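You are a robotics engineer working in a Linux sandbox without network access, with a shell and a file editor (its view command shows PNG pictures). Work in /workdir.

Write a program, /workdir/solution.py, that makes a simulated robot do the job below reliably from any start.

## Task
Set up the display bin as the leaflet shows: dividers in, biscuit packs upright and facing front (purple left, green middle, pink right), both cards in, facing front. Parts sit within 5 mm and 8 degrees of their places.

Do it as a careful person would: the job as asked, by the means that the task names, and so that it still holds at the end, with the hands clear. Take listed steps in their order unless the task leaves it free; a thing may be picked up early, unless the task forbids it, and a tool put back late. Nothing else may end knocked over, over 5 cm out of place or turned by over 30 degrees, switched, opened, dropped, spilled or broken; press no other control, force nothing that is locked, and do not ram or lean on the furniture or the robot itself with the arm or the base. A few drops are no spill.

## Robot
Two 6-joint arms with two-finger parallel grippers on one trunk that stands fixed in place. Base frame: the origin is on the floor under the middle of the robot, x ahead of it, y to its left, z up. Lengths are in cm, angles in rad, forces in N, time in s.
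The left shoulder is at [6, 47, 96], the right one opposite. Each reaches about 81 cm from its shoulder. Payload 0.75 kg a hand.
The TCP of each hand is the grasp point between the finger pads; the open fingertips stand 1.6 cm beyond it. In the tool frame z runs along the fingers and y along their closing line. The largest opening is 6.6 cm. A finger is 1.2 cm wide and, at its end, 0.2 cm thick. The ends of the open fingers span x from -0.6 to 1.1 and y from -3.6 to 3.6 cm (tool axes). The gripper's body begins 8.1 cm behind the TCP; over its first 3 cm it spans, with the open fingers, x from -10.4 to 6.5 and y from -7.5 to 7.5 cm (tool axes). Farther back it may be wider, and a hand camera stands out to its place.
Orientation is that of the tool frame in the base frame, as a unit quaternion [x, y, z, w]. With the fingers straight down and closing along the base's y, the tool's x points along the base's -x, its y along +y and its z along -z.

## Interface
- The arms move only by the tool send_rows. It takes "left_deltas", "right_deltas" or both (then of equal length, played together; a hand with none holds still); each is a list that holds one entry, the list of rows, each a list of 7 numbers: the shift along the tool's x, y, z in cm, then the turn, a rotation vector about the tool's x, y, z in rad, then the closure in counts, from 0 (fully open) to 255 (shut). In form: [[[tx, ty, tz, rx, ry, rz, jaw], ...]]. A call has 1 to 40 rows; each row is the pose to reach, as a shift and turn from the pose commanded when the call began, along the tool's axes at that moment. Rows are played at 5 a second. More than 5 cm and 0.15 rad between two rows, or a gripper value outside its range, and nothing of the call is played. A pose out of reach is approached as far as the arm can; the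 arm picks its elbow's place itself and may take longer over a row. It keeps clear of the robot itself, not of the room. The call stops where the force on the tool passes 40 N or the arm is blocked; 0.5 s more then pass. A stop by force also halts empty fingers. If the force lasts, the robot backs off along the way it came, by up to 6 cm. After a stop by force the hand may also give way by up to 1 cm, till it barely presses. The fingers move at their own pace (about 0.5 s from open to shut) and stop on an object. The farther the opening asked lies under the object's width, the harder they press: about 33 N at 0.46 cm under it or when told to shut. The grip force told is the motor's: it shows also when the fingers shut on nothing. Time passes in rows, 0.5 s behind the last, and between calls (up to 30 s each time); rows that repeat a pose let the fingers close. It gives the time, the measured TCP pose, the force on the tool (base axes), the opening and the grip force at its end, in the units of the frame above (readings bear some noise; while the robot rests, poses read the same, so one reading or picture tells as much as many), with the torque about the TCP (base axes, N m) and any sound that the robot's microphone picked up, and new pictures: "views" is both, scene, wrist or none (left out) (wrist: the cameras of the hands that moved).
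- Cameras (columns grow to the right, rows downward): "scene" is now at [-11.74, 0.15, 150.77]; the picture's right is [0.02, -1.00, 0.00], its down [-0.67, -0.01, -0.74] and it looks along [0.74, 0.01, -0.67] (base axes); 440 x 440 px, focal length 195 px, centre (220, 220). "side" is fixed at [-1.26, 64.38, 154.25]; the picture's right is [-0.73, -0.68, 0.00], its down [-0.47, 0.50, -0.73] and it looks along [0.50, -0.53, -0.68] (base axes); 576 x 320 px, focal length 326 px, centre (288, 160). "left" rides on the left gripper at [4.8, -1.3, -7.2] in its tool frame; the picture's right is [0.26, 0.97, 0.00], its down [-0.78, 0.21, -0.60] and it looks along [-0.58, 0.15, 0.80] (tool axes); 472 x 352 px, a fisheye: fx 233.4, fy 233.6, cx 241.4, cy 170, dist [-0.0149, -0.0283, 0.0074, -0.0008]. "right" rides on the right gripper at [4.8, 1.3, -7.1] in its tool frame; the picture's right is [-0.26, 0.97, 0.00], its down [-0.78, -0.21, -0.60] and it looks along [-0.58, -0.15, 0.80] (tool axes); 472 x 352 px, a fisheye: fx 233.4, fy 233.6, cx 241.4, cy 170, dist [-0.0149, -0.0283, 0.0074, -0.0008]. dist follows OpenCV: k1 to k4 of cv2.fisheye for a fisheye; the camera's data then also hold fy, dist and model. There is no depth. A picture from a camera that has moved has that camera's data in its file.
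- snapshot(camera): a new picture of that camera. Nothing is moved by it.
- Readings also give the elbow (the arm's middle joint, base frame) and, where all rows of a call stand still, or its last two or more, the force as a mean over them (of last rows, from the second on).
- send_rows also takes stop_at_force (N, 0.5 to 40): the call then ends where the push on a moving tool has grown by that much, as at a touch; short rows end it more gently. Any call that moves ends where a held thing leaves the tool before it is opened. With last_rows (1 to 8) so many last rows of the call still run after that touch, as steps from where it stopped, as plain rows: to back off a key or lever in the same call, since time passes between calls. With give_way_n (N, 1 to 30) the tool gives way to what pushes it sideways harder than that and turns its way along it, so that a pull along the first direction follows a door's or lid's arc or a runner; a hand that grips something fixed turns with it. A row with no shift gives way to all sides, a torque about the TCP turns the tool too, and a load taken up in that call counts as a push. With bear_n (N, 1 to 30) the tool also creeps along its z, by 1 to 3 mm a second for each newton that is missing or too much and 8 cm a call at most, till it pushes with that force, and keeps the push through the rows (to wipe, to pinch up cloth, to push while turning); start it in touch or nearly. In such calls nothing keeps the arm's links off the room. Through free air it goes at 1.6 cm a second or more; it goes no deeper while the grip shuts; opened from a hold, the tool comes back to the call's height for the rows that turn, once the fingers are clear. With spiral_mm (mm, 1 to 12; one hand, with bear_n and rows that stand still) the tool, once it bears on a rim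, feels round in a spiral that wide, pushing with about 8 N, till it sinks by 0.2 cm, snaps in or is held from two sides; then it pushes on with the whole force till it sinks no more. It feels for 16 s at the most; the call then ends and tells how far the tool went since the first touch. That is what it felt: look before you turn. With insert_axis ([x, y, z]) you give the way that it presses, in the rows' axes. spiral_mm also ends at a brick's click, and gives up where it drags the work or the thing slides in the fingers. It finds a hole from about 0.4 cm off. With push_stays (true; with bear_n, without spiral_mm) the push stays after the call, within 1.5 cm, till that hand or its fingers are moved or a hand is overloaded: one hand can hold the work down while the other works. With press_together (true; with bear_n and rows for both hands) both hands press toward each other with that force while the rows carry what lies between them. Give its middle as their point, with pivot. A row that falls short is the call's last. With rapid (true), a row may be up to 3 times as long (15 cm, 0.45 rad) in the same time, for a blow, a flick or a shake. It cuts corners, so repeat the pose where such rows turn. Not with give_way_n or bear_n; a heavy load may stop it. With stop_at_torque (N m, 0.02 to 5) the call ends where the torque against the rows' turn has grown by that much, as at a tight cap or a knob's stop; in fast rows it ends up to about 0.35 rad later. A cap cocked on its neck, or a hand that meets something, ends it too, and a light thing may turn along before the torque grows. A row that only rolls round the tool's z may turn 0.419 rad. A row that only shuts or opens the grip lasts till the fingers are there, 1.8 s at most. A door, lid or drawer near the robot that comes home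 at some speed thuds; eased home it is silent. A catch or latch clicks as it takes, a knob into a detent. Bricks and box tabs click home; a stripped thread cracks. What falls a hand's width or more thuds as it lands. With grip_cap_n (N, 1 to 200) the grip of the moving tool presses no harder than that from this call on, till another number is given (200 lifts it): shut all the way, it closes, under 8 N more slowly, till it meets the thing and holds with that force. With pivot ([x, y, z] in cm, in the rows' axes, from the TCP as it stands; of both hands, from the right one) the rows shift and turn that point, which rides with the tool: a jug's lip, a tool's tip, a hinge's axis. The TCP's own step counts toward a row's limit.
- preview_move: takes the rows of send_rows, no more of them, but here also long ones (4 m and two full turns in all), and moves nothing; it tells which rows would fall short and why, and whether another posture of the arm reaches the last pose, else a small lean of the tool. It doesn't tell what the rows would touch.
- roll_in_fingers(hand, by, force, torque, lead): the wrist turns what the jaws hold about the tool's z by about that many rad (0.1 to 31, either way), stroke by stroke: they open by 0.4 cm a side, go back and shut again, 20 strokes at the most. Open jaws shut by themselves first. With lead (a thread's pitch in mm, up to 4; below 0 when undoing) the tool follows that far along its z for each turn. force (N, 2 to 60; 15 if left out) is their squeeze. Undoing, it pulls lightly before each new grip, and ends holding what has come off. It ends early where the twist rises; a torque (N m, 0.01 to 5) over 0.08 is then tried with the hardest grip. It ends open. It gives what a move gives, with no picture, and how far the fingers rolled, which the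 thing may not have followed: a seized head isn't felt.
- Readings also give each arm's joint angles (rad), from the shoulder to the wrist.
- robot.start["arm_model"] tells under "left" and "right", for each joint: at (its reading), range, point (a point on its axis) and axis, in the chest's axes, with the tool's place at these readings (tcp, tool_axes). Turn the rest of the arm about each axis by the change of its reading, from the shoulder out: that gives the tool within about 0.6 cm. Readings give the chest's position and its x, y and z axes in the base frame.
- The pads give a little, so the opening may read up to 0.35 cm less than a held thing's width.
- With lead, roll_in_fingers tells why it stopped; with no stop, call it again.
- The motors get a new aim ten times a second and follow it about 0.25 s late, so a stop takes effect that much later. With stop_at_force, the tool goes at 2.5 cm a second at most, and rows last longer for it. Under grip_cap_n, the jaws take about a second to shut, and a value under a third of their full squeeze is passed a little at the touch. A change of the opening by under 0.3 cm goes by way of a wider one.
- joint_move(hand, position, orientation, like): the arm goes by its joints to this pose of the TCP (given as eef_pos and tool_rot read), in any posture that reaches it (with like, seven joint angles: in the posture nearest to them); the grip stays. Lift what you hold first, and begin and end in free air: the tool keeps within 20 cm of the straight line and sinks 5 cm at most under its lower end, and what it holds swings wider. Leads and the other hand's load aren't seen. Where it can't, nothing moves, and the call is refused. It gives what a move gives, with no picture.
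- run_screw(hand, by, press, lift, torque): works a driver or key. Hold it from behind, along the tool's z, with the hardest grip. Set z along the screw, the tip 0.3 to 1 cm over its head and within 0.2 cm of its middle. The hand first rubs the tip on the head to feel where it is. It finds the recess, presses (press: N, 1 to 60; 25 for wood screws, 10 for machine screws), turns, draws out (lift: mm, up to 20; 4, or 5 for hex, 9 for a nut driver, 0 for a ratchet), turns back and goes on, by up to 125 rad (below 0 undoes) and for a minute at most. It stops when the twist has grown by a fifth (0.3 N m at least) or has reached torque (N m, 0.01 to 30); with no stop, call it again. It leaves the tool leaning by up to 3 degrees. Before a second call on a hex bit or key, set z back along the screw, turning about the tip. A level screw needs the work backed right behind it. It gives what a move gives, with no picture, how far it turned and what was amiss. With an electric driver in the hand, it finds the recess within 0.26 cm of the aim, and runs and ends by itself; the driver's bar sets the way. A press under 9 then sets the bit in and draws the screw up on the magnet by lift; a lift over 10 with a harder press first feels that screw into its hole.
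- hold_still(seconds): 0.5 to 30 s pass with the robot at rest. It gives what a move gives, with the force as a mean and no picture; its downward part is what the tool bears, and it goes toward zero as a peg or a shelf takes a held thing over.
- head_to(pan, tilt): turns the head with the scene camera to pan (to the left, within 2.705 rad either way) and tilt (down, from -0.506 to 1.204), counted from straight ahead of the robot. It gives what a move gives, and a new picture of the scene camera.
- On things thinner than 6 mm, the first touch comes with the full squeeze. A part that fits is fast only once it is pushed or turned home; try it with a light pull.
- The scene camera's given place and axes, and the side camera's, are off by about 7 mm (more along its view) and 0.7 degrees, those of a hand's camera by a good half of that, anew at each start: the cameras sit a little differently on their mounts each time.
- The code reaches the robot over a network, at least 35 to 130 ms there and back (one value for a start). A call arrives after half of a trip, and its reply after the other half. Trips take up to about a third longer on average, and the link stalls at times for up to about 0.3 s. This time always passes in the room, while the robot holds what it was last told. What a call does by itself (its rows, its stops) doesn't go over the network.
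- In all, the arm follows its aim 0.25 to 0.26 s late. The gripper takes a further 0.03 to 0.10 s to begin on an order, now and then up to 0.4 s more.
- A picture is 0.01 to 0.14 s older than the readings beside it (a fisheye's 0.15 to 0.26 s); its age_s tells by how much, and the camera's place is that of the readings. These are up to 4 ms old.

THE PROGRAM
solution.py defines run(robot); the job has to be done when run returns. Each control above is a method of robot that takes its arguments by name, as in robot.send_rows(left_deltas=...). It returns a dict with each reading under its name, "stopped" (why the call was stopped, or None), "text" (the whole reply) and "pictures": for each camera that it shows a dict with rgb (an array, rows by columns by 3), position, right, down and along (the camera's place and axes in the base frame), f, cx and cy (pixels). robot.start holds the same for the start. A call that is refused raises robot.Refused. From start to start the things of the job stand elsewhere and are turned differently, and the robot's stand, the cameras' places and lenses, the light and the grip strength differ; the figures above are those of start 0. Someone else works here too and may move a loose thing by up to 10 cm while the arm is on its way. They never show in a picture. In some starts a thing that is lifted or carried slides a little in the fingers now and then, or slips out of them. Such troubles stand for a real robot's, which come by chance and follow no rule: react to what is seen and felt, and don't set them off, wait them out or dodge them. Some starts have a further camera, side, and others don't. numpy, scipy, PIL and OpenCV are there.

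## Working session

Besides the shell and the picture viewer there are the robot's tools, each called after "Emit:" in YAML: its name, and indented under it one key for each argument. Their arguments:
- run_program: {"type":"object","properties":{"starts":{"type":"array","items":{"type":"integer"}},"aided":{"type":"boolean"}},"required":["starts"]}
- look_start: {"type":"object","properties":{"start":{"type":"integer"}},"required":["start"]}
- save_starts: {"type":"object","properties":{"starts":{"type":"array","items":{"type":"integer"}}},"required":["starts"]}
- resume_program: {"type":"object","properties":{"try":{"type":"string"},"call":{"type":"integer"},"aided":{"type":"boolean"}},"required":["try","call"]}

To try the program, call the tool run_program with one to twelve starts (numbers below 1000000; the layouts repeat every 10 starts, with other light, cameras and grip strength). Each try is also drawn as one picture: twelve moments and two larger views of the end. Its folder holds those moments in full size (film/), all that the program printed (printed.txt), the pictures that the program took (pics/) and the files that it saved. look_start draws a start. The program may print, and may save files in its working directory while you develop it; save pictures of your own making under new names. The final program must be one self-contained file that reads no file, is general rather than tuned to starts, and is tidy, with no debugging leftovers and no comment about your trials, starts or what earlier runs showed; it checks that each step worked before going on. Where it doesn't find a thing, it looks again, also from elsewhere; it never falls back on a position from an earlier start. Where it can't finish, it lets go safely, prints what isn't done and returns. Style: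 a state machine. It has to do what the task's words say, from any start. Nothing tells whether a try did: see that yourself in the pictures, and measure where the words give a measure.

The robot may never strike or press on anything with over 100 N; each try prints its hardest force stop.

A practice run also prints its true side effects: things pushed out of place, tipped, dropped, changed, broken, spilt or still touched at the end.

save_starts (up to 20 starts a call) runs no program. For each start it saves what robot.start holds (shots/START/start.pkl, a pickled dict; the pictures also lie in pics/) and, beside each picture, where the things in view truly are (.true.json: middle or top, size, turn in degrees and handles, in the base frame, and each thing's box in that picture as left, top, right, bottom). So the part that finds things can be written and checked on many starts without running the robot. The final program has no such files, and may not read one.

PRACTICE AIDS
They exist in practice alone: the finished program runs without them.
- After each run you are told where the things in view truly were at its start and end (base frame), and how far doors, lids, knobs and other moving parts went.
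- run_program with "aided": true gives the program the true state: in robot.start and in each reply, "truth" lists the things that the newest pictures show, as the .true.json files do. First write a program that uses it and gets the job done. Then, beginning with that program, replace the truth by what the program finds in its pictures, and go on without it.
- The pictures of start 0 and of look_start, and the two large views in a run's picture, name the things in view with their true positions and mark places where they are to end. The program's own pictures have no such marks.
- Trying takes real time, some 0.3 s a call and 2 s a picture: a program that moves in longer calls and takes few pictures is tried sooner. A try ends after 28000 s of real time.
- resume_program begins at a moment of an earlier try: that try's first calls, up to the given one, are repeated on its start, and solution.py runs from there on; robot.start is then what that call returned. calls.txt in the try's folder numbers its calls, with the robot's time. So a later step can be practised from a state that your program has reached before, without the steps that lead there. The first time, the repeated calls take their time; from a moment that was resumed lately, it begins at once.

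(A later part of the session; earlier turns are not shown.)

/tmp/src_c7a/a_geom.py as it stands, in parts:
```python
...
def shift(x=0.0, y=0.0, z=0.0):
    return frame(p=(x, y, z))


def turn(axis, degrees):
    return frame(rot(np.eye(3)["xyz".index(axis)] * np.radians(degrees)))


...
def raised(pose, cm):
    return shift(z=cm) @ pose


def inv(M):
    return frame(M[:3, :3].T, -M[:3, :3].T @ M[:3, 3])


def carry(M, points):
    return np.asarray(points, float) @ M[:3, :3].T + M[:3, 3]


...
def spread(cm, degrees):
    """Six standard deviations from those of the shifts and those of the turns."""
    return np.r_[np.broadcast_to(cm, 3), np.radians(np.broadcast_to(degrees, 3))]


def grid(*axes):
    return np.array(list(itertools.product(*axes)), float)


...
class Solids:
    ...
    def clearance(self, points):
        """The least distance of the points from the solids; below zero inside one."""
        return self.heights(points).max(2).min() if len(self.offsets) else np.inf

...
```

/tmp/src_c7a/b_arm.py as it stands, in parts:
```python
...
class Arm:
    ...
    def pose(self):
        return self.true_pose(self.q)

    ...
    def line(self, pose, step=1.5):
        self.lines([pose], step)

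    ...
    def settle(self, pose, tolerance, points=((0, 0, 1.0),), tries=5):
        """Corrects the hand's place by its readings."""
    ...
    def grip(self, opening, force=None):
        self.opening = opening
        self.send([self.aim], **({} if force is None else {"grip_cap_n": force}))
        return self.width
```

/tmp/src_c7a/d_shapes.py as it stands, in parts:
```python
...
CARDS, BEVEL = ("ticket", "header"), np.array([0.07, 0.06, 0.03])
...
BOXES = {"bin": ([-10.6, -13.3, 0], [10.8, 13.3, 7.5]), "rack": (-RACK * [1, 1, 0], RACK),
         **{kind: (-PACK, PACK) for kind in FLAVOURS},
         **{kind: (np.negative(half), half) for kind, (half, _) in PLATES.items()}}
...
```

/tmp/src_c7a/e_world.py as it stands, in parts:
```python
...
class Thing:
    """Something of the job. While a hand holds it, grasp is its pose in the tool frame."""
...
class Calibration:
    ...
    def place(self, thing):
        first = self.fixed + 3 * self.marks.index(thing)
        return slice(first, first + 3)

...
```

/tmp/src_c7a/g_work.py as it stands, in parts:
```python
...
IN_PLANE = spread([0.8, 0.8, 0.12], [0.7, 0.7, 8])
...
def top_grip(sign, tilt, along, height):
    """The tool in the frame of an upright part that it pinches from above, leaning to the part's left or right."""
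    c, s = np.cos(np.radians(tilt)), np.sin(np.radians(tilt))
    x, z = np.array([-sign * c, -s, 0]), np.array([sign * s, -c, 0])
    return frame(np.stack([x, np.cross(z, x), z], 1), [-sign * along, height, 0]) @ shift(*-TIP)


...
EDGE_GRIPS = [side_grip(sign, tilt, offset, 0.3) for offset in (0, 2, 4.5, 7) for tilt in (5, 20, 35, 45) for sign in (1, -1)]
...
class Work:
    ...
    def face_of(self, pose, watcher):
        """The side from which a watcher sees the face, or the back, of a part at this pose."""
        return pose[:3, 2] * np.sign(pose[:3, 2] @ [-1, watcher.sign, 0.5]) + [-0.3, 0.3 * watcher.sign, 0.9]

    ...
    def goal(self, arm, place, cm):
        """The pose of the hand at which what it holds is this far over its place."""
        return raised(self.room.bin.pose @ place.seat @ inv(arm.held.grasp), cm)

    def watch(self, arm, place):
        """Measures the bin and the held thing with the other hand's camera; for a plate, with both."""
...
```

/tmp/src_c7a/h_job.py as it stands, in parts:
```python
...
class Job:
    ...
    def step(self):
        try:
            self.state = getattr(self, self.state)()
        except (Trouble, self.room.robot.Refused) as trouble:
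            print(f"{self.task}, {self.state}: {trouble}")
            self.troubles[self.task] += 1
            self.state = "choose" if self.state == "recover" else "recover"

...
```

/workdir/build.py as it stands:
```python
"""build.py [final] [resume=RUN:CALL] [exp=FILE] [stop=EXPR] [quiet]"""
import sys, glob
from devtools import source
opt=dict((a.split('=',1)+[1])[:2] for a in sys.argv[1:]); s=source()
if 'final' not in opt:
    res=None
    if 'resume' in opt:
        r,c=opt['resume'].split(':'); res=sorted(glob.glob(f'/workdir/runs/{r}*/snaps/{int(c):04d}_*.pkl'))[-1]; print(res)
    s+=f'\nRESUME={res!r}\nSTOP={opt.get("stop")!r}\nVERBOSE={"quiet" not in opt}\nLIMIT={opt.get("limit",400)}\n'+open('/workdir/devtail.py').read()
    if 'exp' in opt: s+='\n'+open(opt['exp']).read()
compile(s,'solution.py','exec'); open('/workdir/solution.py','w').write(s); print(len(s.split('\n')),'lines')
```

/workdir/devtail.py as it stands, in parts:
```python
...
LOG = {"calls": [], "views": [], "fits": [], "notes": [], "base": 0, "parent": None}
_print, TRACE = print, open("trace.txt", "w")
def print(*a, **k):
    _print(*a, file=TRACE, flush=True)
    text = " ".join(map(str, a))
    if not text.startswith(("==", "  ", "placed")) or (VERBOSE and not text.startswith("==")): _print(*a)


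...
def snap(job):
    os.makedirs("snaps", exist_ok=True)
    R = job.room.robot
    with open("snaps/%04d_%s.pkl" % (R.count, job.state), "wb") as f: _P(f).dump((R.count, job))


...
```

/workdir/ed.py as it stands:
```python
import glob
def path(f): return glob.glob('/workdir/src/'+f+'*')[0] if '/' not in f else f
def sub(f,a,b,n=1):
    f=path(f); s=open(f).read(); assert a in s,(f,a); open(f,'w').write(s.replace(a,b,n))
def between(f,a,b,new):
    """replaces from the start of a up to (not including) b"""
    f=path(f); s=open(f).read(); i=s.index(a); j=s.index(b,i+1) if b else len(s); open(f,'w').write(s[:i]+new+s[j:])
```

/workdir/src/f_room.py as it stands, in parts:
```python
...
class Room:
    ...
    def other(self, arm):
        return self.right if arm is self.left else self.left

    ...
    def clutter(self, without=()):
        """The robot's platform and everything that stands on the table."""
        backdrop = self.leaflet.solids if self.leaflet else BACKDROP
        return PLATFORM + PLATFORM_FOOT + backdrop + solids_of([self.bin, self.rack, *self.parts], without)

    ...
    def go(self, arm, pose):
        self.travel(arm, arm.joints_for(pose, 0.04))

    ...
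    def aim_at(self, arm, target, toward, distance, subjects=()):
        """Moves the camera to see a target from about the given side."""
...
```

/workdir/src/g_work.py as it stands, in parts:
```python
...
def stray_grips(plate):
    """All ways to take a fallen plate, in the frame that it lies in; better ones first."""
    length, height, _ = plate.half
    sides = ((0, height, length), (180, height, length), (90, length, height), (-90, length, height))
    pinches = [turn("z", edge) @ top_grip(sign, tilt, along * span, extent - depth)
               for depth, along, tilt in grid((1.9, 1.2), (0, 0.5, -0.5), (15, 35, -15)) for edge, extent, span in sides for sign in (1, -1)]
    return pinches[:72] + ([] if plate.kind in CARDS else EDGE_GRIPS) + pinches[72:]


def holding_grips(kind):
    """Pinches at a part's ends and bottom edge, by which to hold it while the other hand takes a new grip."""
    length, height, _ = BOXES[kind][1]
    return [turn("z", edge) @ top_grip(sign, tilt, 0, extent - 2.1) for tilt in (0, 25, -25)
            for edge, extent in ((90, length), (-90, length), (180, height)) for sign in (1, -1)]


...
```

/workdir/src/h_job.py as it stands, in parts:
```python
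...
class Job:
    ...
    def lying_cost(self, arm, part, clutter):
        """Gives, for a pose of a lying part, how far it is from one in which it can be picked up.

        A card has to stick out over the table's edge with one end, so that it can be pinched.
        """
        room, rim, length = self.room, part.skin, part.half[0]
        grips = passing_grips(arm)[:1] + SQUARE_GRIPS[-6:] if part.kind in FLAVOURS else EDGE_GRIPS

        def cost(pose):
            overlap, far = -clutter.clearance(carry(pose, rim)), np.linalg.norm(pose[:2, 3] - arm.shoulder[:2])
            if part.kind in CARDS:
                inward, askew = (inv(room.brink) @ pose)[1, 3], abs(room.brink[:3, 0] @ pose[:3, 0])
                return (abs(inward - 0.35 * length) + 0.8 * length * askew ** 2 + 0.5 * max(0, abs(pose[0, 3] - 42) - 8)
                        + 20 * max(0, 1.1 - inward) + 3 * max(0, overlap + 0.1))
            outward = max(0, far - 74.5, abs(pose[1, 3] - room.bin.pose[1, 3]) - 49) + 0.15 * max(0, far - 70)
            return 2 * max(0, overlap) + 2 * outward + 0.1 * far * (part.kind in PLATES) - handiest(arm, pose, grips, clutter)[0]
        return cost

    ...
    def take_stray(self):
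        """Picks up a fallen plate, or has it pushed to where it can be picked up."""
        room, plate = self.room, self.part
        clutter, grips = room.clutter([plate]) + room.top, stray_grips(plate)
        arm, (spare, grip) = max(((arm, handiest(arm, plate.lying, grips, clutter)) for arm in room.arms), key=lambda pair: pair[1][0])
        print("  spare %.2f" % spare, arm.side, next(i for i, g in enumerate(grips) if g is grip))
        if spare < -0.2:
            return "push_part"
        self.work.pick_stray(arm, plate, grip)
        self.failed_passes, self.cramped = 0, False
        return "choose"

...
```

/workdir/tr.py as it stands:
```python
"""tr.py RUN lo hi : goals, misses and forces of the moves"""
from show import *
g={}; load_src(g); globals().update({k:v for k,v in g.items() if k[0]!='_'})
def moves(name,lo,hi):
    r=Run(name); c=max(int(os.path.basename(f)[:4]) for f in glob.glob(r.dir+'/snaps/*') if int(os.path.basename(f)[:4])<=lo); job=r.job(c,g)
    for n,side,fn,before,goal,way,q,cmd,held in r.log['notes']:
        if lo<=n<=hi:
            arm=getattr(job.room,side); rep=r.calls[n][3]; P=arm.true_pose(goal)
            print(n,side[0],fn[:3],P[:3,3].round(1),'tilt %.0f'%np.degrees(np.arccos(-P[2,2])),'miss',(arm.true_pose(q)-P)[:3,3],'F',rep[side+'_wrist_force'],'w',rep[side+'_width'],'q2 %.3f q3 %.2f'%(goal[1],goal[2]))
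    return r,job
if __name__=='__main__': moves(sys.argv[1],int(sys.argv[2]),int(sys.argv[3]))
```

```bash
cd /workdir && cat > e1.py <<'E'
from ed import *
between('g','    pinches = [turn("z", edge) @ top_grip(sign, tilt, along * span','\n\ndef holding_grips','''    deep, shallow = ([turn("z", edge) @ top_grip(sign, tilt, along * span, extent - depth)
                      for along, tilt in grid((0, 0.5, -0.5), (15, 35, -15, 0, 25, 45))
                      for edge, extent, span in sides for sign in (1, -1)] for depth in (1.9, 1.2))
    return deep + ([] if plate.kind in CARDS else EDGE_GRIPS) + shallow
''')
between('h','                inward, askew = (inv(room.brink)','            outward = max(0, far','''                inward, askew = (inv(room.brink) @ pose)[1, 3], pose[:3, 0] @ [0.87, 0.5 * arm.sign, 0]
                return (abs(inward - 0.33 * length) + 0.8 * length * askew ** 2 + 0.5 * max(0, abs(pose[0, 3] - 45.5) - 1.5)
                        + 20 * max(0, 1.1 - inward) + 3 * max(0, overlap + 0.1))
''')
sub('h','''A card has to stick out over the table's edge with one end, so that it can be pinched.''','''A card has to stick out over the table's edge with one end, slanting toward the robot, so that it can be pinched.''')
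sub('h','''print("  spare %.2f" % spare, arm.side, next(i for i, g in enumerate(grips) if g is grip))''','''print("  spare %.2f" % spare, arm.side, next(i for i, g in enumerate(grips) if g is grip))''')
E
python e1.py; (timeout 560 python plan2.py ticket 0 12 > /tmp/a.txt 2>&1 &  timeout 560 python plan2.py header 0 12 > /tmp/b.txt 2>&1; wait); cat /tmp/a.txt /tmp/b.txt
```

```text
0 [ 58. -12.] 179 FAIL {'push_part': 13, 'recover': 9} [(array([ 47., -10.]), 104)] 55s
1 [ 60. -14.] 162 ok {'push_part': 8, 'hand_over': 1} [] 6s
2 [ 64. -27.] -147 ok {'push_part': 6, 'hand_over': 1} [] 4s
3 [ 52. -30.] 30 ok {'push_part': 6, 'hand_over': 1} [] 4s
4 [ 55. -23.] 134 ok {'push_part': 7, 'hand_over': 1} [] 4s
5 [ 54. -28.] -162 ok {'push_part': 6, 'hand_over': 1} [] 4s
6 [59. -7.] 65 FAIL {'push_part': 10, 'recover': 9} [(array([59., -7.]), 65)] 17s
7 [ 57. -13.] -99 FAIL {'push_part': 16, 'recover': 9} [(array([ 47., -14.]), -118)] 48s
8 [ 58. -31.] 104 ok {'push_part': 5, 'hand_over': 1} [] 3s
9 [ 57. -27.] -47 ok {'push_part': 6, 'hand_over': 1} [] 3s
10 [ 60. -11.] -124 FAIL {'push_part': 12, 'recover': 9} [(array([ 58., -11.]), -121)] 23s
11 [ 60. -13.] 59 ok {'push_part': 9, 'hand_over': 1} [] 7s
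0 [ 65. -22.] 107 ok {'push_part': 7, 'hand_over': 1} [] 4s
1 [ 55. -16.] 18 ok {'push_part': 8, 'hand_over': 1} [] 4s
2 [ 64. -27.] -147 ok {'push_part': 6, 'hand_over': 1} [] 3s
3 [ 52. -30.] 30 ok {'push_part': 6, 'hand_over': 1} [] 4s
4 [ 55. -23.] 134 ok {'push_part': 6, 'hand_over': 1} [] 3s
5 [ 54. -28.] -162 ok {'push_part': 6, 'hand_over': 1} [] 3s
6 [ 58. -17.] -142 ok {'push_part': 8, 'hand_over': 1} [] 4s
7 [ 63. -15.] -88 ok {'push_part': 10, 'hand_over': 1} [] 6s
8 [ 58. -31.] 104 ok {'push_part': 5, 'hand_over': 1} [] 3s
9 [ 57. -27.] -47 ok {'push_part': 6, 'hand_over': 1} [] 3s
10 [ 60. -11.] -124 FAIL {'push_part': 11, 'recover': 9} [(array([ 59., -11.]), -122)] 19s
11 [ 60. -13.] 59 FAIL {'push_part': 19, 'recover': 9} [(array([ 47., -14.]), 66)] 40s
```

```bash
cd /workdir && sed -n 60,149p src/a_geom.py; sed -n 1,45p src/e_world.py; grep -n "SOLIDS\b" src/*.py
```

```text
    return np.asarray(points, float) @ M[:3, :3].T + M[:3, 3]


def from_six(v):
    return frame(rot(v[3:6]), v[:3])


def to_six(M):
    return np.r_[M[:3, 3], rotvec(M[:3, :3])]


def blend(A, B, part):
    return A @ from_six(to_six(inv(A) @ B) * part)


def apart(A, B):
    """Distance in cm and angle in degrees between two poses."""
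    step = to_six(inv(A) @ B)
    return np.linalg.norm(step[:3]), np.degrees(np.linalg.norm(step[3:]))


def unit(v):
    v = np.asarray(v, float)
    return v / (np.linalg.norm(v, axis=-1, keepdims=True) + 1e-12)


def heading(M):
    """Turn of a frame's x axis about the vertical, in degrees."""
    return float(np.degrees(np.arctan2(M[1, 0], M[0, 0])))


def wrap(degrees):
    return (degrees + 180.0) % 360.0 - 180.0


def spread(cm, degrees):
    """Six standard deviations from those of the shifts and those of the turns."""
    return np.r_[np.broadcast_to(cm, 3), np.radians(np.broadcast_to(degrees, 3))]


def grid(*axes):
    return np.array(list(itertools.product(*axes)), float)


def skin(low, high, spacing):
    """Points all over the faces of a box."""
    points = grid(*(np.linspace(a, b, int((b - a) / spacing) + 2) for a, b in zip(low, high)))
    return points[(np.isclose(points, low) | np.isclose(points, high)).any(1)]


class Solids:
    """A set of convex solids, each the points with normal . point <= offset for eight planes."""

    def __init__(self, normals=None, offsets=None):
        self.normals = np.zeros((0, 8, 3)) if normals is None else np.asarray(normals, float)
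        self.offsets = np.zeros((0, 8)) if offsets is None else np.asarray(offsets, float)

    @staticmethod
    def box(low, high, bevels=()):
        """A box, with up to two more planes given as (normal, point)."""
        planes = [(n, high) for n in np.eye(3)] + [(-n, low) for n in np.eye(3)] + [(unit(n), p) for n, p in bevels]
        planes += planes[:8 - len(planes)]
        return Solids([[n for n, _ in planes]], [[np.dot(n, p) for n, p in planes]])

    def __add__(self, other):
        return Solids(np.concatenate([self.normals, other.normals]), np.concatenate([self.offsets, other.offsets]))

    def at(self, pose):
        normals = self.normals @ pose[:3, :3].T
        return Solids(normals, self.offsets + normals @ pose[:3, 3])

    def heights(self, points):
        return (points @ self.normals.reshape(-1, 3).T).reshape(len(points), -1, 8) - self.offsets

    def clearance(self, points):
        """The least distance of the points from the solids; below zero inside one."""
        return self.heights(points).max(2).min() if len(self.offsets) else np.inf

    def hide(self, points, eye):
        """Which of the points cannot be seen from the eye."""
        if not len(self.offsets) or not len(points):
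            return np.zeros(len(points), bool)
        near = self.heights(points) + 0.04
        slope = self.heights(eye[None]) + 0.04 - near
        crossing = -near / np.where(np.abs(slope) < 1e-9, 1e-9, slope)
        enter = np.where(slope < -1e-9, crossing, 0).max(2).clip(0)
        leave = np.where(slope >= -1e-9, crossing, 1).min(2).clip(None, 1)
        return (enter < leave).any(1)


# ---------------------------------------------------------------- what is known


class Thing:
    """Something of the job. While a hand holds it, grasp is its pose in the tool frame."""

    def __init__(self, kind, pose):
        self.kind, self.pose, self.grasp = kind, pose, None
        self.rest = 1.03 if kind in FLAVOURS else 0.15 if kind in PLATES else 0.0
        self.credit = self.setbacks = 0
        self.way_round_known = True

    @property
    def shape(self):
        return SHAPES[self.kind] if self.way_round_known else plate_shape(self.kind)

    @property
    def skin(self):
        return skin(*BOXES[self.kind], 2.0)

    @property
    def half(self):
        return np.asarray(BOXES[self.kind][1])

    @property
    def flip(self):
        """The turn that brings a lying thing's z up."""
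        return turn("x", 0 if self.pose[2, 2] > 0 else 180)

    @property
    def lying(self):
        return self.pose @ self.flip

    @property
    def by_edges(self):
        """Whether it is held by two edges and not by its faces."""
        return abs(self.grasp[1, 2]) < 0.7

    @property
    def width(self):
        """The thing's size along the closing line of the hand that holds it."""
        return 2 * self.half[1 if self.by_edges else 2]

    @property
    def solids(self):
src/d_shapes.py:126:    solids = [(RIBS if kind == "bin" else SOLIDS[kind]).at(pose) for kind, pose in members]
src/d_shapes.py:201:SOLIDS = {**{kind: Solids.box(*box) for kind, box in BOXES.items()},
src/e_world.py:46:        return SOLIDS[self.kind].at(self.pose)
```

```bash
cd /workdir && cat > e1.py <<'E'
from ed import *
sub('h','-clutter.clearance(carry(pose, rim)), np.linalg','-clutter.clearance(carry(raised(pose, 1 - part.rest), rim)), np.linalg')
E
python e1.py; cat > exp_j.py <<'E'
def X_loop(job, limit=260):
    R = job.room.robot; task = job.task
    while job.state and R.count - LOG["base"] < limit and job.task == task:
        snap(job)
        print("==", R.count, job.state, "t=%.0f" % R.time)
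        job.step()


def experiment(job):
    room = job.room; arm = room.holder
    room.go(arm, shift(room.bin.pose[0, 3] + 7 - arm.held.pose[0, 3], 2, 0) @ arm.pose)
    print("drop at", arm.held.pose[:3, 3])
    arm.grip(3); arm.grip(0)
    X_loop(job)
E
python build.py resume=037_start35:1056 exp=exp_j.py; sed -n 1050,1060p runs/037_start35/calls.txt | cut -c1-100
```

```text
/workdir/runs/037_start35/snaps/1056_insert.pkl
2853 lines
1050 1992.3 s send_rows
1051 1994.1 s send_rows
1052 1995.6 s send_rows
1053 1997.0 s send_rows
1054 1997.8 s send_rows
1055 1999.5 s send_rows
1056 2001.1 s send_rows
1057 2003.6 s send_rows
1058 2009.2 s send_rows
1059 2012.2 s send_rows
1060 2021.2 s send_rows
```

Emit:
resume_program:
  try: "037_start35"
  call: 1056

```text
start 35: the program ran to its end; ended at 2334 s after 168 calls; force stops 0; side effects: none; picture: runs/042_start35/film.png
truly, at the start (base frame, cm): bin divider middle [65.7, -36.3, 77.6], turned -98.0 degrees; bin divider middle [68.7, -36.7, 77.6], turned -98.0 degrees; price ticket middle [62.6, -35.9, 77.0], turned -98.0 degrees; header card middle [71.7, -37.1, 78.2], turned -98.0 degrees; blueberry biscuit pack middle [66.0, -53.1, 75.0], turned 118.0 degrees; blueberry biscuit pack middle [35.5, 9.8, 75.0], turned -62.0 degrees; blueberry biscuit pack middle [63.5, 28.0, 75.0], turned -92.0 degrees; blueberry biscuit pack middle [32.7, -31.2, 75.0], turned -129.0 degrees; blueberry biscuit pack middle [45.7, 15.6, 75.0], turned -75.0 degrees; matcha biscuit pack middle [51.7, -36.8, 75.0], turned -76.0 degrees; matcha biscuit pack middle [55.5, 21.0, 75.0], turned -94.0 degrees; matcha biscuit pack middle [53.3, -53.9, 75.0], turned -56.0 degrees; matcha biscuit pack middle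 [52.4, 34.7, 75.0], turned -81.0 degrees; matcha biscuit pack middle [64.6, 41.6, 75.0], turned -96.0 degrees; strawberry biscuit pack middle [43.3, 28.7, 75.0], turned -92.0 degrees; strawberry biscuit pack middle [45.6, -25.3, 75.0], turned -90.0 degrees
truly, at the end (base frame, cm): bin divider middle [41.5, -0.4, 77.5], turned -176.0 degrees; bin divider middle [42.1, -8.9, 77.5], turned -176.0 degrees; price ticket middle [31.8, -5.4, 77.1], turned -86.0 degrees; header card middle [67.1, -36.9, 78.2], turned -97.0 degrees; blueberry biscuit pack middle [44.2, 4.0, 77.3], turned -86.0 degrees; blueberry biscuit pack middle [34.6, 3.3, 77.3], turned -86.0 degrees; blueberry biscuit pack middle [47.4, 4.2, 77.3], turned -86.0 degrees; blueberry biscuit pack middle [41.0, 3.8, 77.3], turned -86.0 degrees; blueberry biscuit pack middle [37.9, 3.5, 77.3], turned -86.0 degrees; matcha biscuit pack middle [38.4, -4.9, 77.3], turned -86.0 degrees; matcha biscuit pack middle [48.1, -4.5, 77.3], turned -86.0 degrees; matcha biscuit pack middle [41.7, -4.6, 77.3], turned -86.0 degrees; matcha biscuit pack middle [44.8, -4.7, 77.3], turned -86.0 degrees; matcha biscuit pack middle [35.2, -5.1, 77.3], turned -86.0 degrees; strawberry biscuit pack middle [48.6, -12.8, 77.3], turned -86.0 degrees; strawberry biscuit pack middle [42.2, -13.4, 77.3], turned -86.0 degrees
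ket, insert: the right hand has lost its hold, the fingers stand at 0.00 cm
  stray 0.98/100 [ 45.63 -31.56  74.43] -92 [0.   0.03 1.  ] [0.06 0.04 0.07 0.02 0.02 0.01]
  alike [-0.05 -0.01  0.    0.  ]
  alike [ 0.    0.   -0.06 -0.11]
  spare -3.22 right 117
  brink 1.00/100 [ 59.   -63.99  74.05] 0.8589281282608127
  spare -3.22 right 117
push from [ 45.76 -31.64] 88 expect [ 46.48 -38.34] 64
  stray 1.00/100 [ 45.07 -37.41  74.45] 74 [ 0.01 -0.05  1.  ] [0.05 0.03 0.08 0.03 0.02 0.01]
  alike [-0.17  0.09  0.    0.  ]
  alike [ 0.    0.   -0.09  0.06]
  spare -3.22 right 14
push from [ 45.15 -37.38] -106 expect [ 44.86 -44.3 ] -119
  stray 1.00/100 [ 43.98 -43.33  74.36] 70 [ 0.   -0.06  1.  ] [0.05 0.03 0.08 0.03 0.02 0.01]
  alike [-0.16  0.08  0.    0.  ]
  alike [ 0.    0.   -0.07  0.06]
  spare -3.38 right 180
push from [ 44.05 -43.31] -111 expect [ 43.91 -50.31] -112
  stray 0.98/100 [ 43.21 -49.57  74.31] 71 [-0.   -0.07  1.  ] [0.05 0.03 0.09 0.03 0.02 0.01]
  alike [-0.1  -0.01  0.    0.  ]
  alike [ 0.    0.   -0.14  0.11]
  spare -3.29 right 182
push from [ 43.26 -49.56] -109 expect [ 43.36 -56.56] -110
  stray 1.00/100 [ 42.97 -55.8   74.3 ] 73 [ 0.01 -0.05  1.  ] [0.06 0.04 0.09 0.03 0.02 0.01]
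  alike [-0.1  -0.06  0.    0.  ]
  alike [ 0.    0.   -0.15  0.06]
  spare -3.17 right 102
push from [ 43.03 -55.77] -107 expect [ 43.32 -62.77] -108
  stray 0.96/100 [ 42.58 -62.13  74.33] 73 [ 0.01 -0.05  1.  ] [0.05 0.04 0.08 0.03 0.02 0.01]
  alike [-0.06 -0.    0.    0.  ]
  alike [ 0.    0.   -0.14  0.14]
  spare 0.10 right 255
  grasp 0.88/43 [-0.7 -0.8  0.2 -0.1  0.   3.5] 0.19
  alike [ 0.8  -0.15  0.    0.  ]
  grasp 0.99/47 [-0.1 -0.3  0.   0.   0.  -0.4] 0.19
  grasp 0.94/49 [-0.7 -0.4  0.1 -0.   0.   0.2] 0.19
  off [-0.3  -0.1  -1.18 -0.3   0.31 -1.26]
price ticket, insert: the left hand met something on its way down
  grasp 0.99/47 [-1.2  2.1 -0.   0.  -0.  -1.8] 0.19
  grasp 1.00/49 [-1.2  0.2  0.   0.   0.   0. ] 0.19
  off [ 2.53  4.56 -1.58  2.53  5.25 -1.21]
  grasp 0.99/49 [ 0.3  0.1  0.1 -0.   0.  -0.1] 0.19
  off [ 2.2   2.96 -0.46  2.2   3.1  -0.78]
  grasp 0.98/48 [ 0.1  0.1  0.1 -0.   0.   0.1] 0.19
  off [1.21 1.41 0.16 1.2  1.56 0.48]
placed price ticket 0.97/66 [0.2 0.2 0.  2.3 0.6 0. ]
  table 74.06 offsets [array([-0.6,  0.3,  0.3,  4. ,  2.3, -4.5]), array([ 0.8, -0.2,  0.1, -0.2, -0.7,  0.5])]
   bin [41.21 -4.02] 4.7
   rack [ 62.5  -35.49] -6.4
   0 packs: 
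calls 1224 pictures 28 robot time 2333.5 real 217 cpu 35
```

```bash
cd /workdir && grep -n "==\|met some" runs/042_start35/trace.txt | tail -8; python tr.py 042_start35 1170 1224 2>&1 | cut -c1-170 | head -40
```

```text
59:== 1140 choose t=2202
60:== 1140 hand_over t=2202
63:== 1151 choose t=2229
64:== 1151 insert t=2229
68:price ticket, insert: the left hand met something on its way down
69:== 1176 recover t=2266
70:== 1180 choose t=2278
71:== 1180 insert t=2278
1170 l set [31.6 -4.7 81.2] tilt 15 miss [ 0.08 -0.14  0.4 ] F [-1.0, 1.7, 7.5] w 0.19 q2 0.786 q3 1.21
1171 l set [31.6 -4.7 81.2] tilt 15 miss [ 0.09 -0.14  0.38] F [-2.7, 3.8, 7.4] w 0.19 q2 0.786 q3 1.21
1172 l set [31.6 -4.7 81.2] tilt 15 miss [ 0.11 -0.17  0.37] F [1.6, 0.2, 7.6] w 0.19 q2 0.786 q3 1.21
1173 l fol [31.6 -4.7 79.4] tilt 15 miss [ 0.3  -0.38  2.12] F [-3.6, 12.3, 25.7] w 0.22 q2 0.816 q3 1.21
1174 l set [31.6 -4.7 79.4] tilt 15 miss [ 0.33 -0.46  1.94] F [-7.5, 14.3, 27.1] w 0.22 q2 0.816 q3 1.21
1175 l set [31.6 -4.7 79.4] tilt 15 miss [ 0.29 -0.47  1.94] F [-6.8, 15.9, 26.0] w 0.19 q2 0.816 q3 1.21
1176 l set [31.6 -4.7 79.4] tilt 15 miss [ 0.29 -0.47  1.94] F [-7.7, 14.7, 25.7] w 0.19 q2 0.816 q3 1.21
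1178 r fol [ 36.8 -43.4 101.5] tilt 9 miss [ 0.08 -0.02  0.01] F [1.1, -0.2, -2.4] w 6.55 q2 -0.250 q3 2.00
1180 l fol [31.9 -5.3 89.4] tilt 17 miss [-0.26 -0.06 -0.27] F [-0.6, -0.8, -2.3] w 0.19 q2 0.684 q3 1.12
1181 l fol [31.6 -4.7 92.8] tilt 15 miss [-0.07  0.03 -0.16] F [0.2, -1.0, -2.4] w 0.19 q2 0.655 q3 1.04
1182 r fol [ 20.8  -8.9 101.4] tilt 42 miss [0.03 0.19 0.21] F [-0.7, -1.5, 0.2] w 6.55 q2 -0.028 q3 1.94
1185 l fol [31.6 -4.8 87.6] tilt 17 miss [-0.29 -0.13 -0.08] F [0.0, -1.0, 1.3] w 0.19 q2 0.683 q3 1.18
1186 l fol [31.6 -4.8 82.6] tilt 17 miss [-0.28 -0.02 -0.17] F [-0.7, 2.4, 0.7] w 0.19 q2 0.750 q3 1.23
1187 r fol [22.2 -7.4 88.8] tilt 42 miss [-0.05  0.02  0.06] F [0.6, 0.6, 1.8] w 6.55 q2 0.272 q3 2.01
1188 l fol [31.6 -4.8 82.6] tilt 17 miss [-0.3   0.03 -0.26] F [-0.5, 1.8, 0.2] w 0.19 q2 0.750 q3 1.23
1189 l set [31.6 -4.8 82.6] tilt 17 miss [ 0.06 -0.11 -0.04] F [0.7, -1.2, -2.2] w 0.19 q2 0.750 q3 1.23
1190 l set [31.6 -4.8 82.6] tilt 17 miss [-0.15 -0.15  0.01] F [2.0, -3.0, -2.8] w 0.19 q2 0.750 q3 1.23
1191 l set [31.6 -4.8 82.6] tilt 17 miss [-0.14  0.01 -0.14] F [2.4, -5.8, -0.5] w 0.19 q2 0.750 q3 1.23
1192 l set [31.6 -4.8 82.6] tilt 17 miss [-0.11  0.09 -0.2 ] F [1.2, -2.7, -2.5] w 0.19 q2 0.750 q3 1.23
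1193 l set [31.6 -4.8 82.6] tilt 17 miss [ 0.08 -0.21  0.31] F [-0.4, 1.0, -0.8] w 0.19 q2 0.750 q3 1.23
1198 l fol [31.6 -4.9 82.6] tilt 17 miss [ 0.09 -0.12 -0.13] F [-3.8, 5.4, 0.1] w 0.19 q2 0.755 q3 1.22
1199 l set [31.6 -4.9 82.6] tilt 17 miss [-0.05  0.09 -0.27] F [3.5, -5.8, -1.6] w 0.19 q2 0.755 q3 1.22
1200 l set [31.6 -4.9 82.6] tilt 17 miss [-0.04  0.04 -0.07] F [2.3, -5.4, -1.2] w 0.19 q2 0.755 q3 1.22
1201 l set [31.6 -4.9 82.6] tilt 17 miss [-0.04 -0.18  0.16] F [-1.6, 3.5, -0.6] w 0.19 q2 0.755 q3 1.22
1202 l set [31.6 -4.9 82.6] tilt 17 miss [-0.21  0.01 -0.15] F [3.9, -5.6, -1.0] w 0.19 q2 0.755 q3 1.22
1203 l set [31.6 -4.9 82.6] tilt 17 miss [ 0.09 -0.13  0.25] F [0.1, 0.2, -0.6] w 0.19 q2 0.755 q3 1.22
1208 l fol [31.6 -4.9 82.6] tilt 17 miss [-0.09 -0.07  0.06] F [3.4, -5.8, -2.4] w 0.19 q2 0.753 q3 1.23
1209 l set [31.6 -4.9 82.6] tilt 17 miss [-0.18 -0.09 -0.02] F [3.1, -5.1, 0.0] w 0.19 q2 0.753 q3 1.23
1210 l set [31.6 -4.9 82.6] tilt 17 miss [-0.13 -0.05 -0.03] F [-1.1, 1.3, -0.8] w 0.19 q2 0.753 q3 1.23
1211 l set [31.6 -4.9 82.6] tilt 17 miss [-0.09 -0.1   0.  ] F [1.6, -3.5, -0.2] w 0.19 q2 0.753 q3 1.23
1212 l set [31.6 -4.9 82.6] tilt 17 miss [-0.08 -0.04 -0.08] F [-2.3, 1.4, -1.1] w 0.19 q2 0.753 q3 1.23
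1213 l set [31.6 -4.9 82.6] tilt 17 miss [-0.05 -0.08  0.12] F [-1.1, 1.8, -0.2] w 0.19 q2 0.753 q3 1.23
1218 l fol [31.6 -4.8 81. ] tilt 17 miss [-0.17 -0.02 -0.05] F [0.0, -0.8, 1.1] w 0.19 q2 0.779 q3 1.23
1219 l fol [31.6 -4.8 79.2] tilt 17 miss [-0.15 -0.04  0.03] F [-2.3, 3.0, 5.3] w 0.19 q2 0.810 q3 1.24
1220 l gri [31.6 -4.8 79.2] tilt 17 miss [-0.19 -0.02 -0.27] F [-0.8, -1.3, 2.5] w 0.77 q2 0.810 q3 1.24
1221 l fol [31.4 -4.9 84.9] tilt 17 miss [-0.08 -0.02 -0.14] F [0.5, 0.3, -2.4] w 0.79 q2 0.719 q3 1.21
1224 l fol [ 35.7  44.9 101.3] tilt 7 miss [ 0.36 -0.2  -0.18] F [3.5, -0.2, 0.2] w 0.79 q2 -0.250 q3 2.00
```

```bash
cd /workdir && for d in runs/037_start* runs/027_start*; do echo -n "$(basename $d): "; grep -B3 "placed price ticket\|price ticket, " $d/trace.txt | grep "off\|ticket" | sed 's/  */ /g' | tr '\n' '|' | cut -c1-260; echo; done
```

```text
037_start32:  off [-0.11 -0.49 -0.77 -0.11 -1.01 -0.97]|placed price ticket 1.00/66 [ 0.9 1.9 -0.5 -0.6 -0.6 0.6]|

037_start33:  off [-0.15 0.4 0.65 -0.16 -0.55 1.12]|placed price ticket 1.00/66 [-0.3 1.5 -0.7 -0.3 -0.7 0.4]|

037_start34:  off [-1.08 0.19 0.09 -1.08 -0.18 -0.07]|placed price ticket 0.98/66 [-0.5 1.1 -0.5 -0.6 -0.5 0.3]|

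037_start35:  off [ 0.06 -0.46 0.24 0.06 -0.3 0.44]|placed price ticket 0.98/66 [ 0. 0.6 0.2 -0.2 -0.7 0.6]|

037_start36:  off [ 0.14 1.14 -0.85 0.13 -0.07 -0.39]|placed price ticket 1.00/66 [-0.1 1.8 -0.8 -0.1 -0.4 0.3]|

037_start37:  off [0.13 0.81 0.21 0.13 0.02 0.07]|placed price ticket 0.98/66 [ 0.2 1. -0.7 2.4 -0.1 0.4]|

037_start38:  off [ 1.34 -0.34 0.3 1.34 -1.18 -0.08]|placed price ticket 1.00/66 [ 0.8 1.2 -0.3 0. -0.4 0.4]|

037_start39:  off [-0.83 2.43 -0.3 -0.83 1.6 -0.22]|placed price ticket 0.92/66 [-0.4 1.6 -1.1 0. 0.2 0.1]|

037_start40:  off [ 0.72 -1.13 0.7 0.72 -1.51 0.39]|placed price ticket 0.99/66 [ 0.2 1.2 -0.8 1.6 -0.1 0.5]|

037_start41:  off [ 0.43 -0.67 0.69 0.43 -1.63 0.4 ]|placed price ticket 1.00/66 [ 1. 1.4 -0.5 -0.1 -0. 0.2]|

037_start42: price ticket, insert: the price ticket has slid too far in the fingers| off [-0.9 -0.98 -0.27 -0.91 -1.55 -0.38]|price ticket, insert: the right hand met something on its way down|price ticket, insert: the price ticket has slid too far in the fingers| off [-0.

037_start43:  off [ 1.29 0.36 0.58 1.29 -0.22 -0.05]|placed price ticket 1.00/66 [ 0.7 1.4 -0.4 -0.1 -0.2 -0.1]|

027_start20:  off [0.05 1.59 0.1 0.05 2.06 0.22]|placed price ticket 0.97/66 [ 0.3 1.1 -0.2 -0.2 -0.5 0.4]|

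027_start21:  off [-0.43 0.86 -1.21 -0.43 0.51 -1.61]| off [-0.35 1.24 1.18 -0.35 1.21 0.98]|placed price ticket 0.98/66 [ 0.9 1.2 -0.9 2.5 0.1 0.1]|

027_start22: price ticket, shift_pack: a pack is not where it was|price ticket, shift_pack: a pack is not where it was|price ticket, shift_pack: a pack is not where it was|price ticket, shift_pack: a pack is not where it was|price ticket, shift_pack: a pack is not where it

027_start23:  off [-2.9 3.73 -4.97 -2.9 3.31 -4.64]| off [-0.59 1.13 0.78 -0.59 1.17 0.26]|placed price ticket 1.00/66 [-0.7 2.2 -1.1 -1.7 0.1 -0. ]|

027_start24:  off [ 6.77 -2.27 1.29 6.77 -2.9 0.97]| off [ 0.47 0.06 -0.84 0.47 -0.13 -0.52]|placed price ticket 1.00/66 [ 0.8 1.1 -0. -0.2 -0.3 0.2]|

027_start25:  off [ 0.4 -0.36 -0.16 0.4 -0.61 -0.14]|placed price ticket 0.98/66 [ 0.1 1.1 -0.3 -0.2 -0.5 0.7]|

027_start26:  off [-0.22 0.19 -0.46 -0.22 0.2 -0.52]|placed price ticket 1.00/66 [ 0.3 1.1 -0.1 -0. -0.6 0.4]|

027_start27:  off [-2.4 5.4 -1.2 -2.4 4.71 -0.99]| off [-1.28 0.59 -0.31 -1.28 0.5 -0.11]|placed price ticket 0.99/66 [ 0.3 0.2 -0.3 2.5 0.6 -0.3]|

027_start28:  off [ 1.02 -1. -0.9 1.02 -1.02 -0.34]|placed price ticket 1.00/66 [ 0.4 1. 0. -0.3 -0.7 0.3]|

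027_start29: price ticket, insert: the left hand was stopped on its way|price ticket, recover: the right hand was stopped|price ticket, insert: the right hand was stopped on its way|price ticket, insert: the right hand was stopped on its way|price ticket, recover: the righ

027_start30:  off [-0.81 2.98 0.2 -0.81 2.83 0.03]|placed price ticket 0.97/66 [ 0.9 0.6 -0.2 2.6 -0.3 0.5]|

027_start31:  off [-0.6 5.69 -0.3 -0.61 5.34 -0.27]| off [-0.88 -0.01 0.28 -0.88 -0.2 0.3 ]|placed price ticket 0.94/66 [ 0.8 1. -0.6 2. 0. 0.3]|
```

```bash
cd /workdir && cat > exp_k.py <<'E'
def experiment(job):
    room, work = job.room, job.work; arm = room.holder; place = job.place; thing = arm.held; watcher = room.other(arm)
    seat = room.bin.pose @ place.seat
    room.go(arm, work.goal(arm, place, place.approach))
    arm.line(work.goal(arm, place, place.gates[0]))
    subjects = [(thing, IN_PLANE), (Thing(thing.kind, seat), IN_PLANE / 3), (room.bin, spread(0.05, 0.2))]
    room.aim_at(watcher, raised(seat, place.gates[0] / 2)[:3, 3], work.face_of(seat, watcher), 22, subjects)
    work.watch(arm, place)
    home = place.seat.copy(); length, height, _ = BOXES[place.kind][1]
    corners = np.array([[-length, -height, 0], [length, -height, 0]])
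    for dx, dy in TRIALS:
        place.seat = shift(dx, dy) @ home
        gate = place.gates[0]
        arm.line(work.goal(arm, place, gate), 0.8)
        arm.settle(work.goal(arm, place, gate), 0.1, carry(arm.held.grasp, corners))
        top = carry(inv(room.bin.pose) @ thing.pose, corners)
        arm.line(work.goal(arm, place, gate - 2.2), 0.5)
        f = room.robot.last[arm.side + "_wrist_force"]
        work.watch(arm, place)
        low = carry(inv(room.bin.pose) @ thing.pose, corners)
        _print("aim %.2f %.2f" % (dx, dy), "top", top[:, 0], "%.2f" % top[:, 1].mean(), "low", low[:, 0], "%.2f" % low[:, 1].mean(), "z", low[:, 2], "Fz", f[2])
        arm.line(work.goal(arm, place, gate + 0.3), 0.8)
        work.watch(arm, place)
    place.seat = home
TRIALS = [(0, 0), (0.15, 0), (0.3, 0), (0.45, 0), (-0.15, 0), (-0.3, 0), (-0.45, 0), (-0.6, 0), (-0.15, 0.2), (-0.15, 0.4), (-0.15, -0.2), (-0.15, -0.4), (-0.15, 0)]
E
python build.py resume=042_start35:1180 exp=exp_k.py quiet; wc -l runs/042_start35/calls.txt; head -2 runs/042_start35/calls.txt
```

```text
/workdir/runs/042_start35/snaps/1180_insert.pkl
2864 lines
1224 runs/042_start35/calls.txt
1 0.8 s joint_move
2 4.9 s send_rows
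```

Emit:
resume_program:
  try: "042_start35"
  call: 1180

```text
start 35: the program ran to its end; ended at 2303 s after 18 calls; force stops 0; side effects: w bin ticket is still touched; picture: runs/043_start35/film.png
truly, at the start (base frame, cm): bin divider middle [65.7, -36.3, 77.6], turned -98.0 degrees; bin divider middle [68.7, -36.7, 77.6], turned -98.0 degrees; price ticket middle [62.6, -35.9, 77.0], turned -98.0 degrees; header card middle [71.7, -37.1, 78.2], turned -98.0 degrees; blueberry biscuit pack middle [66.0, -53.1, 75.0], turned 118.0 degrees; blueberry biscuit pack middle [35.5, 9.8, 75.0], turned -62.0 degrees; blueberry biscuit pack middle [63.5, 28.0, 75.0], turned -92.0 degrees; blueberry biscuit pack middle [32.7, -31.2, 75.0], turned -129.0 degrees; blueberry biscuit pack middle [45.7, 15.6, 75.0], turned -75.0 degrees; matcha biscuit pack middle [51.7, -36.8, 75.0], turned -76.0 degrees; matcha biscuit pack middle [55.5, 21.0, 75.0], turned -94.0 degrees; matcha biscuit pack middle [53.3, -53.9, 75.0], turned -56.0 degrees; matcha biscuit pack middle [52.4, 34.7, 75.0], turned -81.0 degrees; matcha biscuit pack middle [64.6, 41.6, 75.0], turned -96.0 degrees; strawberry biscuit pack middle [43.3, 28.7, 75.0], turned -92.0 degrees; strawberry biscuit pack middle [45.6, -25.3, 75.0], turned -90.0 degrees
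truly, at the end (base frame, cm): bin divider middle [41.3, -0.4, 77.5], turned -176.0 degrees; bin divider middle [41.9, -8.9, 77.5], turned -176.0 degrees; price ticket middle [31.8, -5.3, 77.9], turned -86.0 degrees; header card middle [67.1, -36.9, 78.2], turned -97.0 degrees; blueberry biscuit pack middle [44.0, 4.1, 77.3], turned -86.0 degrees; blueberry biscuit pack middle [34.4, 3.3, 77.3], turned -86.0 degrees; blueberry biscuit pack middle [47.2, 4.3, 77.3], turned -86.0 degrees; blueberry biscuit pack middle [40.8, 3.9, 77.3], turned -86.0 degrees; blueberry biscuit pack middle [37.6, 3.5, 77.3], turned -86.0 degrees; matcha biscuit pack middle [38.3, -4.9, 77.3], turned -85.0 degrees; matcha biscuit pack middle [47.8, -4.5, 77.3], turned -86.0 degrees; matcha biscuit pack middle [41.4, -4.6, 77.3], turned -86.0 degrees; matcha biscuit pack middle [44.7, -4.6, 77.3], turned -86.0 degrees; matcha biscuit pack middle [35.1, -5.1, 77.3], turned -86.0 degrees; strawberry biscuit pack middle [48.5, -12.8, 77.3], turned -86.0 degrees; strawberry biscuit pack middle [42.1, -13.4, 77.3], turned -86.0 degrees
calls 1198 pictures 4 robot time 2303.0 real 24 cpu 6
```

```bash
cd /workdir && cat runs/043_start35/trace.txt | cut -c1-200; cat runs/043_start35/printed.txt | tail -5
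```

```text
  display 0.79/118 [ 0.9 -1.4  0.1  0.1 -0.   0.8]
  grasp 0.94/47 [ 0.4  4.4 -0.   0.   0.  -0.6] 0.19
  display 0.79/107 [ 0.8 -1.1  0.   0.  -0.   0.4]
  grasp 1.00/46 [-0.3  0.2  0.1 -0.   0.   0. ] 0.19
    ~~~~~~~~~~^^^^^^^^^^^^
  File "solution.py", line 2137, in watch
    self.check_grip(arm, place)
    ~~~~~~~~~~~~~~~^^^^^^^^^^^^
  File "solution.py", line 2141, in check_grip
    raise Trouble(f"the {place.name} has slid too far in the fingers")
<run_path>.Trouble: the price ticket has slid too far in the fingers

  table 74.06 offsets [array([-0.6,  0.3,  0.3,  4. ,  2.3, -4.5]), array([ 0.8, -0.2,  0.1, -0.2, -0.7,  0.4])]
   bin [41.19 -4.03] 4.7
   rack [ 62.5  -35.49] -6.4
   0 packs: 
calls 1198 pictures 4 robot time 2303.0 real 24 cpu 6
calls 1198 pictures 4 robot time 2303.0 real 24 cpu 6
```

```bash
cd /workdir && sed -i 's/^    seat = room.bin.pose @ place.seat$/    seat = room.bin.pose @ place.seat; work.check_grip = lambda *a: None/; s/^    place.seat = home$/    place.seat = home; del work.check_grip/' exp_k.py && python build.py resume=042_start35:1180 exp=exp_k.py quiet
```

```text
/workdir/runs/042_start35/snaps/1180_insert.pkl
2864 lines
```

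Emit:
resume_program:
  try: "042_start35"
  call: 1180

```text
start 35: the program ran to its end; ended at 2497 s after 204 calls; force stops 0; side effects: w bin ticket is still touched; picture: runs/044_start35/film.png
truly, at the start (base frame, cm): bin divider middle [65.7, -36.3, 77.6], turned -98.0 degrees; bin divider middle [68.7, -36.7, 77.6], turned -98.0 degrees; price ticket middle [62.6, -35.9, 77.0], turned -98.0 degrees; header card middle [71.7, -37.1, 78.2], turned -98.0 degrees; blueberry biscuit pack middle [66.0, -53.1, 75.0], turned 118.0 degrees; blueberry biscuit pack middle [35.5, 9.8, 75.0], turned -62.0 degrees; blueberry biscuit pack middle [63.5, 28.0, 75.0], turned -92.0 degrees; blueberry biscuit pack middle [32.7, -31.2, 75.0], turned -129.0 degrees; blueberry biscuit pack middle [45.7, 15.6, 75.0], turned -75.0 degrees; matcha biscuit pack middle [51.7, -36.8, 75.0], turned -76.0 degrees; matcha biscuit pack middle [55.5, 21.0, 75.0], turned -94.0 degrees; matcha biscuit pack middle [53.3, -53.9, 75.0], turned -56.0 degrees; matcha biscuit pack middle [52.4, 34.7, 75.0], turned -81.0 degrees; matcha biscuit pack middle [64.6, 41.6, 75.0], turned -96.0 degrees; strawberry biscuit pack middle [43.3, 28.7, 75.0], turned -92.0 degrees; strawberry biscuit pack middle [45.6, -25.3, 75.0], turned -90.0 degrees
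truly, at the end (base frame, cm): bin divider middle [41.3, -0.4, 77.5], turned -176.0 degrees; bin divider middle [41.8, -8.9, 77.5], turned -176.0 degrees; price ticket middle [31.8, -5.5, 80.5], turned -87.0 degrees; header card middle [67.1, -36.9, 78.2], turned -97.0 degrees; blueberry biscuit pack middle [44.0, 4.1, 77.3], turned -86.0 degrees; blueberry biscuit pack middle [34.4, 3.4, 77.3], turned -86.0 degrees; blueberry biscuit pack middle [47.2, 4.3, 77.3], turned -86.0 degrees; blueberry biscuit pack middle [40.8, 3.9, 77.3], turned -86.0 degrees; blueberry biscuit pack middle [37.6, 3.5, 77.3], turned -86.0 degrees; matcha biscuit pack middle [38.2, -4.8, 77.3], turned -86.0 degrees; matcha biscuit pack middle [47.8, -4.4, 77.3], turned -86.0 degrees; matcha biscuit pack middle [41.4, -4.6, 77.3], turned -86.0 degrees; matcha biscuit pack middle [44.6, -4.6, 77.3], turned -86.0 degrees; matcha biscuit pack middle [35.0, -5.1, 77.3], turned -86.0 degrees; strawberry biscuit pack middle [48.4, -12.8, 77.3], turned -86.0 degrees; strawberry biscuit pack middle [42.0, -13.4, 77.3], turned -86.0 degrees
aim 0.00 0.00 top [-9.72 -9.71] -0.04 low [-9.8  -9.85] -0.01 z [1.68 1.62] Fz 1.5
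aim 0.15 0.00 top [-9.58 -9.6 ] 0.04 low [-9.78 -9.84] -0.05 z [1.86 1.86] Fz 1.9
aim 0.30 0.00 top [-9.39 -9.42] -0.18 low [-9.83 -9.85] -0.08 z [1.7  1.74] Fz 2.3
aim 0.45 0.00 top [-9.26 -9.25] -0.03 low [-9.02 -9.06] -0.60 z [3.48 3.5 ] Fz 17.8
aim -0.15 0.00 top [-9.9  -9.95] -0.16 low [-9.89 -9.92] 0.02 z [1.75 1.75] Fz 2.2
aim -0.30 0.00 top [-10.04 -10.05] 0.02 low [-9.9  -9.92] -0.42 z [2.65 2.84] Fz 13.8
aim -0.45 0.00 top [-10.19 -10.21] -0.00 low [-10.07 -10.11] -0.39 z [2.73 2.92] Fz 13.5
aim -0.60 0.00 top [-10.3  -10.31] -0.01 low [-10.25 -10.29] -0.46 z [2.91 2.96] Fz 14.1
aim -0.15 0.20 top [-9.8  -9.84] 0.15 low [-9.94 -9.99] 0.11 z [1.8  1.83] Fz 2.5
aim -0.15 0.40 top [-9.8  -9.84] 0.27 low [ -9.94 -10.  ] 0.18 z [1.98 2.08] Fz 2.7
aim -0.15 -0.20 top [-9.93 -9.97] -0.18 low [-9.9  -9.96] 0.01 z [1.71 1.7 ] Fz 13.6
aim -0.15 -0.40 top [-9.78 -9.79] -0.43 low [-9.87 -9.87] -0.99 z [2.59 2.99] Fz 11.1
aim -0.15 0.00 top [-9.85 -9.85] -0.03 low [-9.82 -9.86] -0.12 z [2.49 2.64] Fz 15.7
calls 1384 pictures 54 robot time 2496.4 real 224 cpu 44
```

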